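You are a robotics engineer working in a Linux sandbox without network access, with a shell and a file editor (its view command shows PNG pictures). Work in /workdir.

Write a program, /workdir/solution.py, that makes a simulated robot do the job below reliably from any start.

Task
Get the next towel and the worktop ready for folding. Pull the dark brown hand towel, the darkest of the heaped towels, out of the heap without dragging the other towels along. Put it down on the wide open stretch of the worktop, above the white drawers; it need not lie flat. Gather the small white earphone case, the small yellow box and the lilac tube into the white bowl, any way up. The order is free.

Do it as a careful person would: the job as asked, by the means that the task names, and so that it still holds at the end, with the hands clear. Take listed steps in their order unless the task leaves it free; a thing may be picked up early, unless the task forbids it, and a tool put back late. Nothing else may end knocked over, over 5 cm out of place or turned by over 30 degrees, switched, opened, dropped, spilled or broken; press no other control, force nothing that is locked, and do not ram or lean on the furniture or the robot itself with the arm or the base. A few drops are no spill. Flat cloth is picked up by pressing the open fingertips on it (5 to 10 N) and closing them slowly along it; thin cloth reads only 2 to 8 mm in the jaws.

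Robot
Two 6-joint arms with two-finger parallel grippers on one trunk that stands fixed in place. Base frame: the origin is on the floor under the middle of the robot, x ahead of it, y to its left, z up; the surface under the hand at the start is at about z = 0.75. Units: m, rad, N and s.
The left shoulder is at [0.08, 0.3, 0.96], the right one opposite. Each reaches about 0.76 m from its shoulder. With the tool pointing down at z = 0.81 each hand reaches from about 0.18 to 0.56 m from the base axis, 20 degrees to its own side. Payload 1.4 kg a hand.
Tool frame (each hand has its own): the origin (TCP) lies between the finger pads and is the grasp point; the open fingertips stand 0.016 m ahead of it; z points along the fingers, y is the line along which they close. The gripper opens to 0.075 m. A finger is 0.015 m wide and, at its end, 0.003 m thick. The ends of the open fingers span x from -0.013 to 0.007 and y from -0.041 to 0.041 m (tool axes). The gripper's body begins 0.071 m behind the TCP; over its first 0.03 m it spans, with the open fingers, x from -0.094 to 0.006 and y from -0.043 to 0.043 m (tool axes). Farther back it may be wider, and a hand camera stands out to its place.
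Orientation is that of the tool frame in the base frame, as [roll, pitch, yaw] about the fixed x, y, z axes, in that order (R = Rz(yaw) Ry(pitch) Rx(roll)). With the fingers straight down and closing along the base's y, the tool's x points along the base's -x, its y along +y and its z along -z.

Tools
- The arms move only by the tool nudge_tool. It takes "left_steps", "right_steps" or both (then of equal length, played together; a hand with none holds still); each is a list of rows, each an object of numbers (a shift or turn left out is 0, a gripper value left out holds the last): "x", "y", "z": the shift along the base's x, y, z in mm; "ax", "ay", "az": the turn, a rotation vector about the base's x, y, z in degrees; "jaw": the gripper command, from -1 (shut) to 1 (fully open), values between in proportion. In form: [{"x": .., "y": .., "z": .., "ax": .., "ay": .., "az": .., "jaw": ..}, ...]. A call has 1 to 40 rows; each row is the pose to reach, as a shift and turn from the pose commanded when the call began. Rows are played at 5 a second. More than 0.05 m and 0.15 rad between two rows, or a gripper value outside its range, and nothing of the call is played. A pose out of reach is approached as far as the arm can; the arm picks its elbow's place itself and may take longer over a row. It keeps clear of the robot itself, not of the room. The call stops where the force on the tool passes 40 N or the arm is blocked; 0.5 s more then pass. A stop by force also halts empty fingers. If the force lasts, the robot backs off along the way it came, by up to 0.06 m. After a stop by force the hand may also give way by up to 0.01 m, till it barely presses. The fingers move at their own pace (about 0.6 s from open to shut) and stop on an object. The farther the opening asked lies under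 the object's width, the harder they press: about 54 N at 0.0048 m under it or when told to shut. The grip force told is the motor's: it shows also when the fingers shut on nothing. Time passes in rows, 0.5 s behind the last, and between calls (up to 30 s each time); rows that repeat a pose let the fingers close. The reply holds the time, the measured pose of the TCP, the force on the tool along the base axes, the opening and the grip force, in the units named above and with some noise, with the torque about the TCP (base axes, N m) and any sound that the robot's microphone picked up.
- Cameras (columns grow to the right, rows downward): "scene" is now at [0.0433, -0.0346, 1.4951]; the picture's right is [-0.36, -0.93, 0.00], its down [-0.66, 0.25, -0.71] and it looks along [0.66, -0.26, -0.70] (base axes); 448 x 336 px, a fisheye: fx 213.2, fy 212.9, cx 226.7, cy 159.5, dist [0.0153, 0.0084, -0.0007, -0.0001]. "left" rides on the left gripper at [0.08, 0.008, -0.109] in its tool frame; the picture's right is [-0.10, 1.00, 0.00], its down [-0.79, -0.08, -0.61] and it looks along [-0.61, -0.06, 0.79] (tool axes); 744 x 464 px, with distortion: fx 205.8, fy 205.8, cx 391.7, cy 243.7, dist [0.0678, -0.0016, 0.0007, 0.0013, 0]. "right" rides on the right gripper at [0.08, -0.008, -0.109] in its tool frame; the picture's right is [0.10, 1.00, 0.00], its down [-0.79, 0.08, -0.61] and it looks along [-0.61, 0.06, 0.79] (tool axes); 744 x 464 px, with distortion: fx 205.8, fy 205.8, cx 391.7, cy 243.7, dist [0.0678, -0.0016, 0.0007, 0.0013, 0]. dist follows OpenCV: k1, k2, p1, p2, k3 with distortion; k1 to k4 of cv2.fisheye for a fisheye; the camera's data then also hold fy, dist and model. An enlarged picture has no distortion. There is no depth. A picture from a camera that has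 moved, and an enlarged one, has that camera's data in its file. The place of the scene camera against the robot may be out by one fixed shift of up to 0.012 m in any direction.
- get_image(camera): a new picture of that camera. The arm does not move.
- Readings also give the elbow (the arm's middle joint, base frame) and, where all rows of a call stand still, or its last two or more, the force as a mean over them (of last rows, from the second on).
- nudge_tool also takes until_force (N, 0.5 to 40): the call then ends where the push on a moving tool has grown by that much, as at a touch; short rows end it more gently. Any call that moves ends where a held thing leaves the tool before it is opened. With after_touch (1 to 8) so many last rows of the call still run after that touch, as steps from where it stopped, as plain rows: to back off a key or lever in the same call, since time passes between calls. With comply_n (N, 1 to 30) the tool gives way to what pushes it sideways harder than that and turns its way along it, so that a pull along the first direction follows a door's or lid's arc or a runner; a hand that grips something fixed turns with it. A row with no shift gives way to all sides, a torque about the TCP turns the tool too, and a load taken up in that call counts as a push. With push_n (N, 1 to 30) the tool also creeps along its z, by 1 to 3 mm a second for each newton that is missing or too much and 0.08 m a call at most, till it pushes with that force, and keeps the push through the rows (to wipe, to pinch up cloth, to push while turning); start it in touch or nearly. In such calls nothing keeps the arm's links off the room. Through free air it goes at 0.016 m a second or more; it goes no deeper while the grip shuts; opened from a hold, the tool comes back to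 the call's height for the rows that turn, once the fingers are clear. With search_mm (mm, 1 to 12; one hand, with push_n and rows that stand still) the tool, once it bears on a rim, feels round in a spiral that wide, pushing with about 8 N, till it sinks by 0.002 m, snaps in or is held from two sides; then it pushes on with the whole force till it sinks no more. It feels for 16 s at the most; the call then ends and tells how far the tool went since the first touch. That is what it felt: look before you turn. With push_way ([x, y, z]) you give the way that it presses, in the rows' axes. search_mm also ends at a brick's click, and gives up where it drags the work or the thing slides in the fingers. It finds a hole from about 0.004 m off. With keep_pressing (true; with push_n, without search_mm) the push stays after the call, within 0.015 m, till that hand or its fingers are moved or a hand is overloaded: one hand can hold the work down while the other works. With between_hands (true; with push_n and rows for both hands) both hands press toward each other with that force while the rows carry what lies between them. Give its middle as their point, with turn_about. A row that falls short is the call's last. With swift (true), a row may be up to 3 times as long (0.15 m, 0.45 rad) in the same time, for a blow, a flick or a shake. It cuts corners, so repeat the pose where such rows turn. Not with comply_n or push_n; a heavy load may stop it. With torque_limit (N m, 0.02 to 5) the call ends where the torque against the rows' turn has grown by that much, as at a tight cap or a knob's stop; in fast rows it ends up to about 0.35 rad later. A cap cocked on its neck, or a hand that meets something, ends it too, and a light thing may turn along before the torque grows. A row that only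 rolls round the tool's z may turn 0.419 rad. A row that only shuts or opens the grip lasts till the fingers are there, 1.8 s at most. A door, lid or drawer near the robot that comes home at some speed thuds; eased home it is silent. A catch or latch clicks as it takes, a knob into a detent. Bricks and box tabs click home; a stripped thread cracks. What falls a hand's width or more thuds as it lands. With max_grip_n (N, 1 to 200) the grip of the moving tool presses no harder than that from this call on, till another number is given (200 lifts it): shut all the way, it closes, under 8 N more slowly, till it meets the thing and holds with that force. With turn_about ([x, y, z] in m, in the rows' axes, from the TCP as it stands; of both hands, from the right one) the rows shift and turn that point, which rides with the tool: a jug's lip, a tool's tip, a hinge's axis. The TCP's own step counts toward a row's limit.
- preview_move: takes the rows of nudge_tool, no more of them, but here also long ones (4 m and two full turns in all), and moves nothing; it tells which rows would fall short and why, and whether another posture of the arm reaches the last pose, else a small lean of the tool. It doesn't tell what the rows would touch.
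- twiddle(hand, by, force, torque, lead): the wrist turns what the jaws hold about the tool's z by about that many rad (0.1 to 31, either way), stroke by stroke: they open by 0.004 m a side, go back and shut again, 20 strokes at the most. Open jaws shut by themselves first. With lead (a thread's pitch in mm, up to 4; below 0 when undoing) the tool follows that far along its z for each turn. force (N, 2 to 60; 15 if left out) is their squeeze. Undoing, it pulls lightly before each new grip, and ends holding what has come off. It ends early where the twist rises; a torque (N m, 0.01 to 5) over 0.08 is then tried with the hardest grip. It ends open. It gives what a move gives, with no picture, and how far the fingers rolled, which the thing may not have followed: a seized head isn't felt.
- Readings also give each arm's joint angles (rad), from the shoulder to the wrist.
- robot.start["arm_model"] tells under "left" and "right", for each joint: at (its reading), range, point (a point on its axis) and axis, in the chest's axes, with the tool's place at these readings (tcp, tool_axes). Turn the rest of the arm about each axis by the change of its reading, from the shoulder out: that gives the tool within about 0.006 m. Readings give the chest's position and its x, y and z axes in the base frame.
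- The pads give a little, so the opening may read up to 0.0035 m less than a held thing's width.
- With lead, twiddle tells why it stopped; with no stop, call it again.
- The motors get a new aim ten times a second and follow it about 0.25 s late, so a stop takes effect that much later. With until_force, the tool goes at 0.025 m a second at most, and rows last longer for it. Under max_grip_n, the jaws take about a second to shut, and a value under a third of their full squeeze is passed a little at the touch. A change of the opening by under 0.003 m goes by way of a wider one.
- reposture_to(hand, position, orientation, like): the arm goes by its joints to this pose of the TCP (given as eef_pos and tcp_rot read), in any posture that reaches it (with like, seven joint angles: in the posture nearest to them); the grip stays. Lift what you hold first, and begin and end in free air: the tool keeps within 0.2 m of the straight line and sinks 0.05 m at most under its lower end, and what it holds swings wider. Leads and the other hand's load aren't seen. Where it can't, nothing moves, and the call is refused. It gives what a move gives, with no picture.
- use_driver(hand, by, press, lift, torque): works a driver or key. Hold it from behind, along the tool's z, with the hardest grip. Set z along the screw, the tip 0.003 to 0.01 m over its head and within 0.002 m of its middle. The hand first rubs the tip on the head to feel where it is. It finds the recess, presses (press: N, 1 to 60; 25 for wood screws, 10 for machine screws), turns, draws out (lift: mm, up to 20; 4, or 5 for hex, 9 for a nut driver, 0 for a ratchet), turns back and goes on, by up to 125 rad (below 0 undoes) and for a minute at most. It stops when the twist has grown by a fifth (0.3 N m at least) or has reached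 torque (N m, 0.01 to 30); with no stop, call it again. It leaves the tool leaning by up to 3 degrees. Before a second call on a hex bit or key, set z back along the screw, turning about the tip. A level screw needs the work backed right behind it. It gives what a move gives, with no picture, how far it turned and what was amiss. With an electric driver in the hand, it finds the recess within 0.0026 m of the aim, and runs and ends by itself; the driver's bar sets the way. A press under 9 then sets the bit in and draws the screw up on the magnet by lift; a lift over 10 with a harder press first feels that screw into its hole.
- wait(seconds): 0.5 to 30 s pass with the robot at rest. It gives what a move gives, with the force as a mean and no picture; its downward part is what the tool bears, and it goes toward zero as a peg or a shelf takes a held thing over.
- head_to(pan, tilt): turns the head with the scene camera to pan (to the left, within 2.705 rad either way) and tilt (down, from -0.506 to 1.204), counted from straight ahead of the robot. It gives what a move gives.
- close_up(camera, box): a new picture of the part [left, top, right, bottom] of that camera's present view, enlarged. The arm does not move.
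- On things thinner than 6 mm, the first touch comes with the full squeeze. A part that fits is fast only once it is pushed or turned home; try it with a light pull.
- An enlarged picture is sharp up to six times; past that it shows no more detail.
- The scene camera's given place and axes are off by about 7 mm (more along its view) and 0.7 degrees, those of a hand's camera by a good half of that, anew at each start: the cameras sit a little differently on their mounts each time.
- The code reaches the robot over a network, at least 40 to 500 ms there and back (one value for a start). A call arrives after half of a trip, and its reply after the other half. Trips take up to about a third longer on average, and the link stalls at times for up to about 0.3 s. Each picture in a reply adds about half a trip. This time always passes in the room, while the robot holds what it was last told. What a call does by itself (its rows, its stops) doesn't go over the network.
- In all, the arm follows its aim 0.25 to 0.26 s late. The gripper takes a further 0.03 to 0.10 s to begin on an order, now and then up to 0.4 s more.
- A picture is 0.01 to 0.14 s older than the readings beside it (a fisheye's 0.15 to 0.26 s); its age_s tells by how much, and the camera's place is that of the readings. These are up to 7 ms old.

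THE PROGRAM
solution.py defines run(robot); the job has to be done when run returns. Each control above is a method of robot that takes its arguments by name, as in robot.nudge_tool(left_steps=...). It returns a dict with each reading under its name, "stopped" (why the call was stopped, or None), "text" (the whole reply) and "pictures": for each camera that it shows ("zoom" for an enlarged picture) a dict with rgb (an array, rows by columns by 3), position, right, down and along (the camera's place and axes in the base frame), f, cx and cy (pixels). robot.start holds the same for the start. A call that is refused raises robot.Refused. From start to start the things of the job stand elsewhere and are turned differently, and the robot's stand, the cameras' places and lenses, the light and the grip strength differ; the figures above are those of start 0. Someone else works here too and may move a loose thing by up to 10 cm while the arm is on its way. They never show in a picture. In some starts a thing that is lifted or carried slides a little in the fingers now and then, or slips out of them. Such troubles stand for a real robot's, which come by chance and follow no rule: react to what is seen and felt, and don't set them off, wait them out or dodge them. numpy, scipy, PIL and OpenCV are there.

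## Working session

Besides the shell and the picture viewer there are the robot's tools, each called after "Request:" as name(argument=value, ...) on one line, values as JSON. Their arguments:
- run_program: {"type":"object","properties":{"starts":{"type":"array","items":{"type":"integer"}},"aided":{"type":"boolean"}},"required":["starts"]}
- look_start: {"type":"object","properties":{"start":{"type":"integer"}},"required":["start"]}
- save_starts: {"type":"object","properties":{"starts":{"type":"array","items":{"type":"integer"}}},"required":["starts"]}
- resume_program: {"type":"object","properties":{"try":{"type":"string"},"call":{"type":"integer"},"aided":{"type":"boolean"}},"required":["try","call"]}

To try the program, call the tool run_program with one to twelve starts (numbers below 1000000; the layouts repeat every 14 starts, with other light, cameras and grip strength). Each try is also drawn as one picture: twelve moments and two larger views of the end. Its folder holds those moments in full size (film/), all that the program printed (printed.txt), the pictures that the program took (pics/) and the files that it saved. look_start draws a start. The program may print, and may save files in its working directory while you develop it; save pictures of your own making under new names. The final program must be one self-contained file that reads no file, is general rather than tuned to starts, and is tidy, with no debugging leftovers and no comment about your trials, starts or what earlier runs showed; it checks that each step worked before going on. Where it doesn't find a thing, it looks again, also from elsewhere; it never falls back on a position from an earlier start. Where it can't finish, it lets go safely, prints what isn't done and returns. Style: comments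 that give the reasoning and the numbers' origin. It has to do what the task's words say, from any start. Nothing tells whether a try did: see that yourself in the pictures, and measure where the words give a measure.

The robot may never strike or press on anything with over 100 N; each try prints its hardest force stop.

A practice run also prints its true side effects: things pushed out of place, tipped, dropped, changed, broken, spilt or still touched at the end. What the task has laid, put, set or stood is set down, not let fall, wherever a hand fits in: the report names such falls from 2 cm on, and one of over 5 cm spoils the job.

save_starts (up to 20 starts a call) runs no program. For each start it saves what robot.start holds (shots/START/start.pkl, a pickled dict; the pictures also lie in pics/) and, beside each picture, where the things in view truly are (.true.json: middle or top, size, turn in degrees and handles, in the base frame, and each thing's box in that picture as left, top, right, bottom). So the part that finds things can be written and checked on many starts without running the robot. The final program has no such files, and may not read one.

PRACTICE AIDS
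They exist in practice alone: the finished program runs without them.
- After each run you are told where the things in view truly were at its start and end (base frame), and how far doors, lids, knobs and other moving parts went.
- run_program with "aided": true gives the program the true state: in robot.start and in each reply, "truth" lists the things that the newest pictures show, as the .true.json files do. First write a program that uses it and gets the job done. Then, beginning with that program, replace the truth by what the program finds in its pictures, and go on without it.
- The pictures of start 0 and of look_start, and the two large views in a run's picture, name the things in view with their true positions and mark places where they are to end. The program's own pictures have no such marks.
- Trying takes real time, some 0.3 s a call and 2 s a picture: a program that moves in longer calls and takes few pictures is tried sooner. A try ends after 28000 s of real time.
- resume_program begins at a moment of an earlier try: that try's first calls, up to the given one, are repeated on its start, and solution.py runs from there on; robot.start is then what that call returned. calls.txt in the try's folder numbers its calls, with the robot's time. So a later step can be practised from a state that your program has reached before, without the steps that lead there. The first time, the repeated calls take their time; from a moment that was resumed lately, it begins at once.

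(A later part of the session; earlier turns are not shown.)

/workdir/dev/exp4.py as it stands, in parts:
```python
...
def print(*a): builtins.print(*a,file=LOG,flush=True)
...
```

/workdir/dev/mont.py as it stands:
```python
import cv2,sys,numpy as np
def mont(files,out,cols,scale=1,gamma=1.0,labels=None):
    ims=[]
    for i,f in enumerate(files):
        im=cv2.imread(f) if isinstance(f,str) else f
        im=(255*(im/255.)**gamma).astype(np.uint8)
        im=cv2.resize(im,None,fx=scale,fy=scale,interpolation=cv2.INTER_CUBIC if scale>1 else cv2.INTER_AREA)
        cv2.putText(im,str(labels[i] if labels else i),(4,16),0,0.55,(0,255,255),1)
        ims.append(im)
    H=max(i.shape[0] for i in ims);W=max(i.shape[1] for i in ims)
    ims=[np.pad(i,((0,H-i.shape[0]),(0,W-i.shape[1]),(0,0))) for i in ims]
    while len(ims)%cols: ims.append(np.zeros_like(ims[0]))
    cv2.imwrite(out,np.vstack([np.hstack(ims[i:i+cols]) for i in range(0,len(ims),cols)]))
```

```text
truly, at the start (base frame, m): dark brown hand towel middle [0.274, -0.77, 0.763], its own corners [[0.238, -0.922, 0.753], [0.107, -0.651, 0.754], [0.108, -0.721, 0.754], [0.205, -0.925, 0.759]], 27% lying open; folding top top [0.537, -0.311, 0.75], turned -135.0 degrees; white earphone case middle [0.268, -0.255, 0.763], turned 116.0 degrees; white bowl middle [0.473, 0.094, 0.781], turned 142.0 degrees; yellow plaster box middle [0.351, -0.108, 0.763], turned 174.0 degrees; lilac hand cream tube middle [0.373, -0.229, 0.758], turned 76.0 degrees; top white drawer unit drawer middle [0.318, -0.275, 0.639], slid to 0.0 (shut 0.0, open 0.475)
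truly, at the end (base frame, m): dark brown hand towel middle [0.635, -0.354, 0.78], its own corners [[0.65, -0.377, 0.753], [0.584, -0.292, 0.754], [0.492, -0.46, 0.755], [0.714, -0.36, 0.753]], 21% lying open; folding top top [0.537, -0.311, 0.75], turned -135.0 degrees; white earphone case middle [0.476, 0.077, 0.77], turned -167.0 degrees; white bowl middle [0.473, 0.094, 0.781], turned 142.0 degrees; yellow plaster box middle [0.464, 0.121, 0.774], turned -71.0 degrees; lilac hand cream tube middle [0.471, 0.07, 0.792], turned 137.0 degrees; slate grey hand towel middle [0.141, -0.724, 0.804], its own corners [[0.291, -0.782, 0.817], [0.012, -0.577, 0.732], [-0.055, -0.705, 0.819], [0.167, -0.937, 0.753]], 26% lying open; dark mauve bath towel middle [0.115, -0.787, 0.783], its own corners [[0.37, -0.751, 0.754], [-0.107, -0.792, 0.753], [-0.093, -0.699, 0.808], [0.339, -0.708, 0.822]], 12% lying open; black brush case middle [-0.214, -0.649, 0.788], turned -135.0 degrees; mauve grey bath towel middle [0.089, -0.882, 0.814], its own corners [[0.336, -0.818, 0.754], [-0.13, -0.743, 0.811], [-0.147, -0.826, 0.814], [0.342, -0.841, 0.829]], 13% lying open; clear box lid middle [-0.272, -0.701, 0.833], turned to -0.0 degrees (shut 0.0, open 100.0); grey make-up box middle [-0.259, -0.694, 0.786], turned -135.0 degrees; clear storage box middle [-0.271, -0.702, 0.79], turned -135.0 degrees; face towel carton middle [-0.312, -0.752, 0.789], turned -135.0 degrees; black lipstick middle [-0.007, -1.006, 0.825], turned -35.0 degrees
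truly, parts that move: top white drawer unit drawer slides from 0 (shut) to 475 (open) mm: 0 at the start, 0 to 0 on the way, 0 at the end; clear box lid turns from 0 (shut) to 100 (open) degrees: -0 at the start, -0 to -0 on the way, -0 at the end; second white drawer unit drawer slides from 0 (shut) to 475 (open) mm: -0 at the start, -0 to -0 on the way, -0 at the end; third white drawer unit drawer slides from 0 (shut) to 475 (open) mm: 0 at the start, 0 to 0 on the way, 0 at the end; trolley castor turns from 0 (shut) to 360 (open) degrees: 0 at the start, 0 to 0 on the way, 0 at the end; trolley wheel turns from 0 (shut) to 360 (open) degrees: 0 at the start, 0 to 0 on the way, 0 at the end; right white cupboard door turns from 0 (shut) to 108 (open) degrees: 0 at the start, 0 to 0 on the way, 0 at the end; left arm of the rose gold glasses turns from 0 (shut) to 90 (open) degrees: 0.5 at the start, 0.5 to 0.8 on the way, 0.8 at the end
Done.

start 2009: the program ran to its end; ended at 168 s after 126 calls; force stops 0; side effects: none; picture: runs/028_start2009/film.png
truly, at the start (base frame, m): dark brown hand towel middle [0.345, -0.77, 0.763], its own corners [[0.309, -0.922, 0.753], [0.178, -0.651, 0.754], [0.178, -0.721, 0.754], [0.276, -0.925, 0.759]], 27% lying open; folding top top [0.608, -0.311, 0.75], turned -135.0 degrees; white earphone case middle [0.344, -0.177, 0.763], turned -49.0 degrees; white bowl middle [0.53, 0.065, 0.781], turned -146.0 degrees; yellow plaster box middle [0.388, -0.05, 0.763], turned 98.0 degrees; lilac hand cream tube middle [0.47, -0.182, 0.758], turned -49.0 degrees; top white drawer unit drawer middle [0.388, -0.275, 0.639], slid to 0.0 (shut 0.0, open 0.475)
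truly, at the end (base frame, m): dark brown hand towel middle [0.65, -0.33, 0.788], its own corners [[0.756, -0.252, 0.754], [0.571, -0.307, 0.753], [0.638, -0.468, 0.754], [0.72, -0.32, 0.753]], 16% lying open; white earphone case middle [0.541, 0.057, 0.77], turned 15.0 degrees; white bowl middle [0.53, 0.065, 0.781], turned -146.0 degrees; yellow plaster box middle [0.51, 0.083, 0.775], turned 111.0 degrees; lilac hand cream tube middle [0.515, 0.036, 0.791], turned -50.0 degrees; black brush case middle [-0.143, -0.649, 0.788], turned -135.0 degrees; slate grey hand towel middle [0.214, -0.724, 0.804], its own corners [[0.364, -0.782, 0.817], [0.085, -0.576, 0.734], [0.015, -0.705, 0.819], [0.238, -0.938, 0.753]], 26% lying open; clear box lid middle [-0.201, -0.701, 0.833], turned to -0.0 degrees (shut 0.0, open 100.0); grey make-up box middle [-0.188, -0.694, 0.786], turned -135.0 degrees; dark mauve bath towel middle [0.187, -0.789, 0.783], its own corners [[0.448, -0.766, 0.754], [-0.036, -0.793, 0.753], [-0.022, -0.699, 0.808], [0.412, -0.71, 0.825]], 12% lying open; clear storage box middle [-0.2, -0.702, 0.79], turned -135.0 degrees; mauve grey bath towel middle [0.161, -0.883, 0.815], its own corners [[0.411, -0.822, 0.754], [-0.059, -0.743, 0.811], [-0.075, -0.826, 0.814], [0.414, -0.844, 0.829]], 13% lying open; face towel carton middle [-0.241, -0.752, 0.789], turned -135.0 degrees
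truly, parts that move: top white drawer unit drawer slides from 0 (shut) to 475 (open) mm: 0 at the start, 0 to 0 on the way, 0 at the end; clear box lid turns from 0 (shut) to 100 (open) degrees: -0 at the start, -0 to -0 on the way, -0 at the end; second white drawer unit drawer slides from 0 (shut) to 475 (open) mm: -0 at the start, -0 to -0 on the way, -0 at the end; third white drawer unit drawer slides from 0 (shut) to 475 (open) mm: 0 at the start, 0 to 0 on the way, 0 at the end; trolley castor turns from 0 (shut) to 360 (open) degrees: 0 at the start, 0 to 0 on the way, 0 at the end; trolley wheel turns from 0 (shut) to 360 (open) degrees: 0 at the start, 0 to 0 on the way, 0 at the end; right white cupboard door turns from 0 (shut) to 108 (open) degrees: 0 at the start, 0 to 0 on the way, 0 at the end; left arm of the rose gold glasses turns from 0 (shut) to 90 (open) degrees: 0.5 at the start, 0.5 to 0.8 on the way, 0.8 at the end
Done.

start 2010: the program ran to its end; ended at 203 s after 139 calls; force stops 0; side effects: none; picture: runs/028_start2010/film.png
truly, at the start (base frame, m): dark brown hand towel middle [0.309, -0.735, 0.763], its own corners [[0.274, -0.887, 0.753], [0.143, -0.615, 0.754], [0.143, -0.685, 0.754], [0.241, -0.89, 0.759]], 27% lying open; folding top top [0.573, -0.276, 0.75], turned -135.0 degrees; white earphone case middle [0.3, -0.171, 0.763], turned 60.0 degrees; white bowl middle [0.481, 0.03, 0.781], turned 47.0 degrees; yellow plaster box middle [0.374, -0.064, 0.763], turned -139.0 degrees; lilac hand cream tube middle [0.391, -0.184, 0.758], turned -147.0 degrees; top white drawer unit drawer middle [0.353, -0.24, 0.639], slid to 0.0 (shut 0.0, open 0.475)
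truly, at the end (base frame, m): dark brown hand towel middle [0.631, -0.386, 0.778], its own corners [[0.652, -0.452, 0.754], [0.651, -0.285, 0.754], [0.647, -0.342, 0.758], [0.697, -0.447, 0.753]], 21% lying open; folding top top [0.573, -0.276, 0.75], turned -135.0 degrees; white earphone case middle [0.482, 0.018, 0.77], turned 14.0 degrees; white bowl middle [0.481, 0.03, 0.781], turned 47.0 degrees; yellow plaster box middle [0.465, 0.052, 0.774], turned -65.0 degrees; lilac hand cream tube middle [0.464, 0.015, 0.792], turned -66.0 degrees; slate grey hand towel middle [0.178, -0.689, 0.804], its own corners [[0.328, -0.746, 0.817], [0.05, -0.541, 0.734], [-0.02, -0.67, 0.819], [0.203, -0.901, 0.753]], 26% lying open; dark mauve bath towel middle [0.152, -0.753, 0.783], its own corners [[0.411, -0.728, 0.754], [-0.071, -0.757, 0.753], [-0.057, -0.664, 0.808], [0.374, -0.673, 0.825]], 12% lying open; black brush case middle [-0.178, -0.614, 0.788], turned -135.0 degrees; mauve grey bath towel middle [0.125, -0.847, 0.815], its own corners [[0.375, -0.784, 0.755], [-0.095, -0.708, 0.811], [-0.111, -0.791, 0.813], [0.379, -0.807, 0.829]], 13% lying open; clear box lid middle [-0.237, -0.666, 0.833], turned to -0.0 degrees (shut 0.0, open 100.0); grey make-up box middle [-0.223, -0.659, 0.786], turned -135.0 degrees; clear storage box middle [-0.235, -0.667, 0.79], turned -135.0 degrees; face towel carton middle [-0.276, -0.716, 0.789], turned -135.0 degrees; black lipstick middle [0.028, -0.97, 0.825], turned -35.0 degrees; black hair clip middle [-0.187, -0.873, 0.758], turned -151.0 degrees
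truly, parts that move: top white drawer unit drawer slides from 0 (shut) to 475 (open) mm: 0 at the start, 0 to 0 on the way, 0 at the end; clear box lid turns from 0 (shut) to 100 (open) degrees: -0 at the start, -0 to -0 on the way, -0 at the end; second white drawer unit drawer slides from 0 (shut) to 475 (open) mm: -0 at the start, -0 to -0 on the way, -0 at the end; third white drawer unit drawer slides from 0 (shut) to 475 (open) mm: 0 at the start, 0 to 0 on the way, 0 at the end; trolley castor turns from 0 (shut) to 360 (open) degrees: 0 at the start, 0 to 0 on the way, 0 at the end; trolley wheel turns from 0 (shut) to 360 (open) degrees: 0 at the start, 0 to 0 on the way, 0 at the end; right white cupboard door turns from 0 (shut) to 108 (open) degrees: 0 at the start, 0 to 0 on the way, 0 at the end; left arm of the rose gold glasses turns from 0 (shut) to 90 (open) degrees: 0.5 at the start, 0.5 to 0.8 on the way, 0.8 at the end
Done.

start 2011: the program ran to its end; ended at 169 s after 120 calls; force stops 0; side effects: none; picture: runs/028_start2011/film.png
truly, at the start (base frame, m): dark brown hand towel middle [0.309, -0.735, 0.763], its own corners [[0.274, -0.887, 0.753], [0.143, -0.615, 0.754], [0.143, -0.685, 0.754], [0.241, -0.89, 0.759]], 27% lying open; folding top top [0.573, -0.276, 0.75], turned -135.0 degrees; white earphone case middle [0.249, -0.222, 0.763], turned -42.0 degrees; white bowl middle [0.511, 0.038, 0.781], turned -175.0 degrees; yellow plaster box middle [0.361, -0.047, 0.763], turned -117.0 degrees; lilac hand cream tube middle [0.306, -0.156, 0.758], turned 167.0 degrees; top white drawer unit drawer middle [0.353, -0.24, 0.639], slid to 0.0 (shut 0.0, open 0.475); slate grey hand towel middle [0.172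, -0.699, 0.816], its own corners [[0.312, -0.777, 0.837], [0.051, -0.541, 0.735], [-0.019, -0.669, 0.819], [0.194, -0.922, 0.753]], 26% lying open
truly, at the end (base frame, m): dark brown hand towel middle [0.622, -0.38, 0.78], its own corners [[0.68, -0.425, 0.753], [0.609, -0.257, 0.754], [0.499, -0.402, 0.756], [0.721, -0.44, 0.754]], 21% lying open; folding top top [0.573, -0.276, 0.75], turned -135.0 degrees; white earphone case middle [0.508, 0.025, 0.77], turned 6.0 degrees; white bowl middle [0.511, 0.038, 0.781], turned -175.0 degrees; yellow plaster box middle [0.506, 0.061, 0.773], turned -78.0 degrees; lilac hand cream tube middle [0.49, 0.065, 0.797], turned -116.0 degrees; slate grey hand towel middle [0.177, -0.69, 0.805], its own corners [[0.325, -0.75, 0.817], [0.049, -0.541, 0.733], [-0.02, -0.669, 0.819], [0.202, -0.904, 0.753]], 26% lying open; dark mauve bath towel middle [0.15, -0.753, 0.783], its own corners [[0.405, -0.717, 0.754], [-0.071, -0.757, 0.753], [-0.057, -0.663, 0.808], [0.371, -0.677, 0.833]], 12% lying open; black brush case middle [-0.178, -0.614, 0.788], turned -135.0 degrees; clear box lid middle [-0.237, -0.666, 0.833], turned to -0.0 degrees (shut 0.0, open 100.0); mauve grey bath towel middle [0.124, -0.848, 0.814], its own corners [[0.372, -0.787, 0.754], [-0.094, -0.707, 0.811], [-0.111, -0.791, 0.814], [0.377, -0.807, 0.829]], 13% lying open; grey make-up box middle [-0.223, -0.659, 0.786], turned -135.0 degrees; clear storage box middle [-0.235, -0.667, 0.79], turned -135.0 degrees; face towel carton middle [-0.276, -0.716, 0.789], turned -135.0 degrees; black lipstick middle [0.028, -0.97, 0.825], turned -35.0 degrees; black hair clip middle [-0.187, -0.873, 0.758], turned -151.0 degrees
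truly, parts that move: top white drawer unit drawer slides from 0 (shut) to 475 (open) mm: 0 at the start, 0 to 0 on the way, 0 at the end; clear box lid turns from 0 (shut) to 100 (open) degrees: -0 at the start, -0 to -0 on the way, -0 at the end; second white drawer unit drawer slides from 0 (shut) to 475 (open) mm: -0 at the start, -0 to -0 on the way, -0 at the end; third white drawer unit drawer slides from 0 (shut) to 475 (open) mm: 0 at the start, 0 to 0 on the way, 0 at the end; trolley castor turns from 0 (shut) to 360 (open) degrees: 0 at the start, 0 to 0 on the way, 0 at the end; trolley wheel turns from 0 (shut) to 360 (open) degrees: 0 at the start, 0 to 0 on the way, 0 at the end; right white cupboard door turns from 0 (shut) to 108 (open) degrees: 0 at the start, 0 to 0 on the way, 0 at the end; left arm of the silver glasses turns from 0 (shut) to 90 (open) degrees: 0.5 at the start, 0.5 to 0.8 on the way, 0.8 at the end
Done.

start 2012: the program ran to its end; ended at 159 s after 118 calls; force stops 0; side effects: none; picture: runs/028_start2012/film.png
truly, at the start (base frame, m): dark brown hand towel middle [0.309, -0.806, 0.763], its own corners [[0.274, -0.958, 0.753], [0.143, -0.686, 0.754], [0.143, -0.756, 0.754], [0.241, -0.961, 0.759]], 27% lying open; folding top top [0.573, -0.346, 0.75], turned -135.0 degrees; white earphone case middle [0.267, -0.209, 0.763], turned -158.0 degrees; white bowl middle [0.547, -0.043, 0.781], turned 47.0 degrees; yellow plaster box middle [0.391, -0.151, 0.763], turned 38.0 degrees; lilac hand cream tube middle [0.457, -0.22, 0.758], turned 23.0 degrees; top white drawer unit drawer middle [0.353, -0.31, 0.639], slid to 0.0 (shut 0.0, open 0.475); slate grey hand towel middle [0.172, -0.77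, 0.816], its own corners [[0.312, -0.848, 0.837], [0.051, -0.611, 0.735], [-0.019, -0.74, 0.819], [0.194, -0.993, 0.753]], 26% lying open
truly, at the end (base frame, m): dark brown hand towel middle [0.568, -0.448, 0.783], its own corners [[0.677, -0.485, 0.754], [0.51, -0.371, 0.754], [0.449, -0.459, 0.753], [0.682, -0.485, 0.761]], 17% lying open; folding top top [0.573, -0.346, 0.75], turned -135.0 degrees; white earphone case middle [0.545, -0.062, 0.77], turned 176.0 degrees; white bowl middle [0.546, -0.043, 0.781], turned 47.0 degrees; yellow plaster box middle [0.538, -0.015, 0.775], turned 116.0 degrees; lilac hand cream tube middle [0.534, -0.073, 0.792], turned 116.0 degrees; slate grey hand towel middle [0.178, -0.762, 0.805], its own corners [[0.327, -0.821, 0.817], [0.05, -0.612, 0.734], [-0.02, -0.74, 0.819], [0.201, -0.976, 0.753]], 26% lying open; black brush case middle [-0.178, -0.684, 0.788], turned -135.0 degrees; dark mauve bath towel middle [0.151, -0.825, 0.783], its own corners [[0.41, -0.799, 0.754], [-0.071, -0.828, 0.753], [-0.057, -0.734, 0.808], [0.374, -0.749, 0.826]], 12% lying open; clear box lid middle [-0.237, -0.736, 0.833], turned to -0.0 degrees (shut 0.0, open 100.0); grey make-up box middle [-0.223, -0.73, 0.786], turned -135.0 degrees; mauve grey bath towel middle [0.124, -0.919, 0.815], its own corners [[0.375, -0.863, 0.754], [-0.094, -0.778, 0.811], [-0.111, -0.861, 0.814], [0.378, -0.88, 0.83]], 13% lying open; clear storage box middle [-0.235, -0.738, 0.79], turned -135.0 degrees; face towel carton middle [-0.276, -0.787, 0.789], turned -135.0 degrees
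truly, parts that move: top white drawer unit drawer slides from 0 (shut) to 475 (open) mm: 0 at the start, 0 to 0 on the way, 0 at the end; clear box lid turns from 0 (shut) to 100 (open) degrees: -0 at the start, -0 to -0 on the way, -0 at the end; second white drawer unit drawer slides from 0 (shut) to 475 (open) mm: -0 at the start, -0 to -0 on the way, -0 at the end; third white drawer unit drawer slides from 0 (shut) to 475 (open) mm: 0 at the start, 0 to 0 on the way, 0 at the end; trolley castor turns from 0 (shut) to 360 (open) degrees: 0 at the start, 0 to 0 on the way, 0 at the end; trolley wheel turns from 0 (shut) to 360 (open) degrees: 0 at the start, 0 to 0 on the way, 0 at the end; right white cupboard door turns from 0 (shut) to 108 (open) degrees: 0 at the start, 0 to 0 on the way, 0 at the end; left arm of the rose gold glasses turns from 0 (shut) to 90 (open) degrees: 0.5 at the start, 0.5 to 0.8 on the way, 0.8 at the end
Done.
```

```bash
cd /workdir && ls runs/028_start2001 runs/028_start2001/film | tr '\n' ' '; echo; head -5 runs/028_start2001/calls.txt | cut -c1-200; grep -il "stopped\|thud" runs/028_*/calls.txt; cat runs/028_*/printed.txt | sort | uniq -c; echo ---; grep -H "brown towel:" runs/*/printed.txt | cut -c1-200; python3 - <<'E'
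import sys,glob,cv2; sys.path.insert(0,'dev')
from mont import mont
fs=[sorted(glob.glob(f'runs/028_start{s}/pics/*_zoom.png'))[-1] for s in range(2001,2013)]
ims=[cv2.imread(f) for f in fs]; print(ims[0].shape)
mont(ims,'view/m.png',4,380/ims[0].shape[1],0.8,list(range(2001,2013)))
E
```

```text
runs/028_start2001: calls.txt film film.png pics printed.txt solution.py  runs/028_start2001/film: 00_0s.png 01_18s.png 02_29s.png 03_46s.png 04_59s.png 05_77s.png 06_91s.png 07_110s.png 08_126s.png 09_148s.png 10_167s.png 11_193s.png 
1 0.1 s preview_move
2 3.7 s nudge_tool
3 3.9 s preview_move
4 5.9 s nudge_tool
5 7.3 s head_to
     12 Done.
---
runs/010_start4/printed.txt:brown towel: the right arm fell short
runs/010_start4/printed.txt:brown towel: the brown towel is not under the hand
runs/010_start4/printed.txt:brown towel: the brown towel is not under the hand
runs/010_start4/printed.txt:brown towel: the brown towel is not under the hand
runs/011_start33/printed.txt:brown towel: the right arm fell short
runs/011_start33/printed.txt:brown towel: the right arm fell short
runs/011_start33/printed.txt:brown towel: the right arm fell short
runs/015_start1003/printed.txt:brown towel: the left arm fell short
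runs/015_start1003/printed.txt:brown towel: the left arm fell short
runs/015_start1003/printed.txt:brown towel: the left arm fell short
runs/015_start1003/printed.txt:brown towel: the left arm fell short
runs/015_start1007/printed.txt:brown towel: the right arm fell short
runs/015_start1007/printed.txt:brown towel: the right arm fell short
(448, 448, 3)
```

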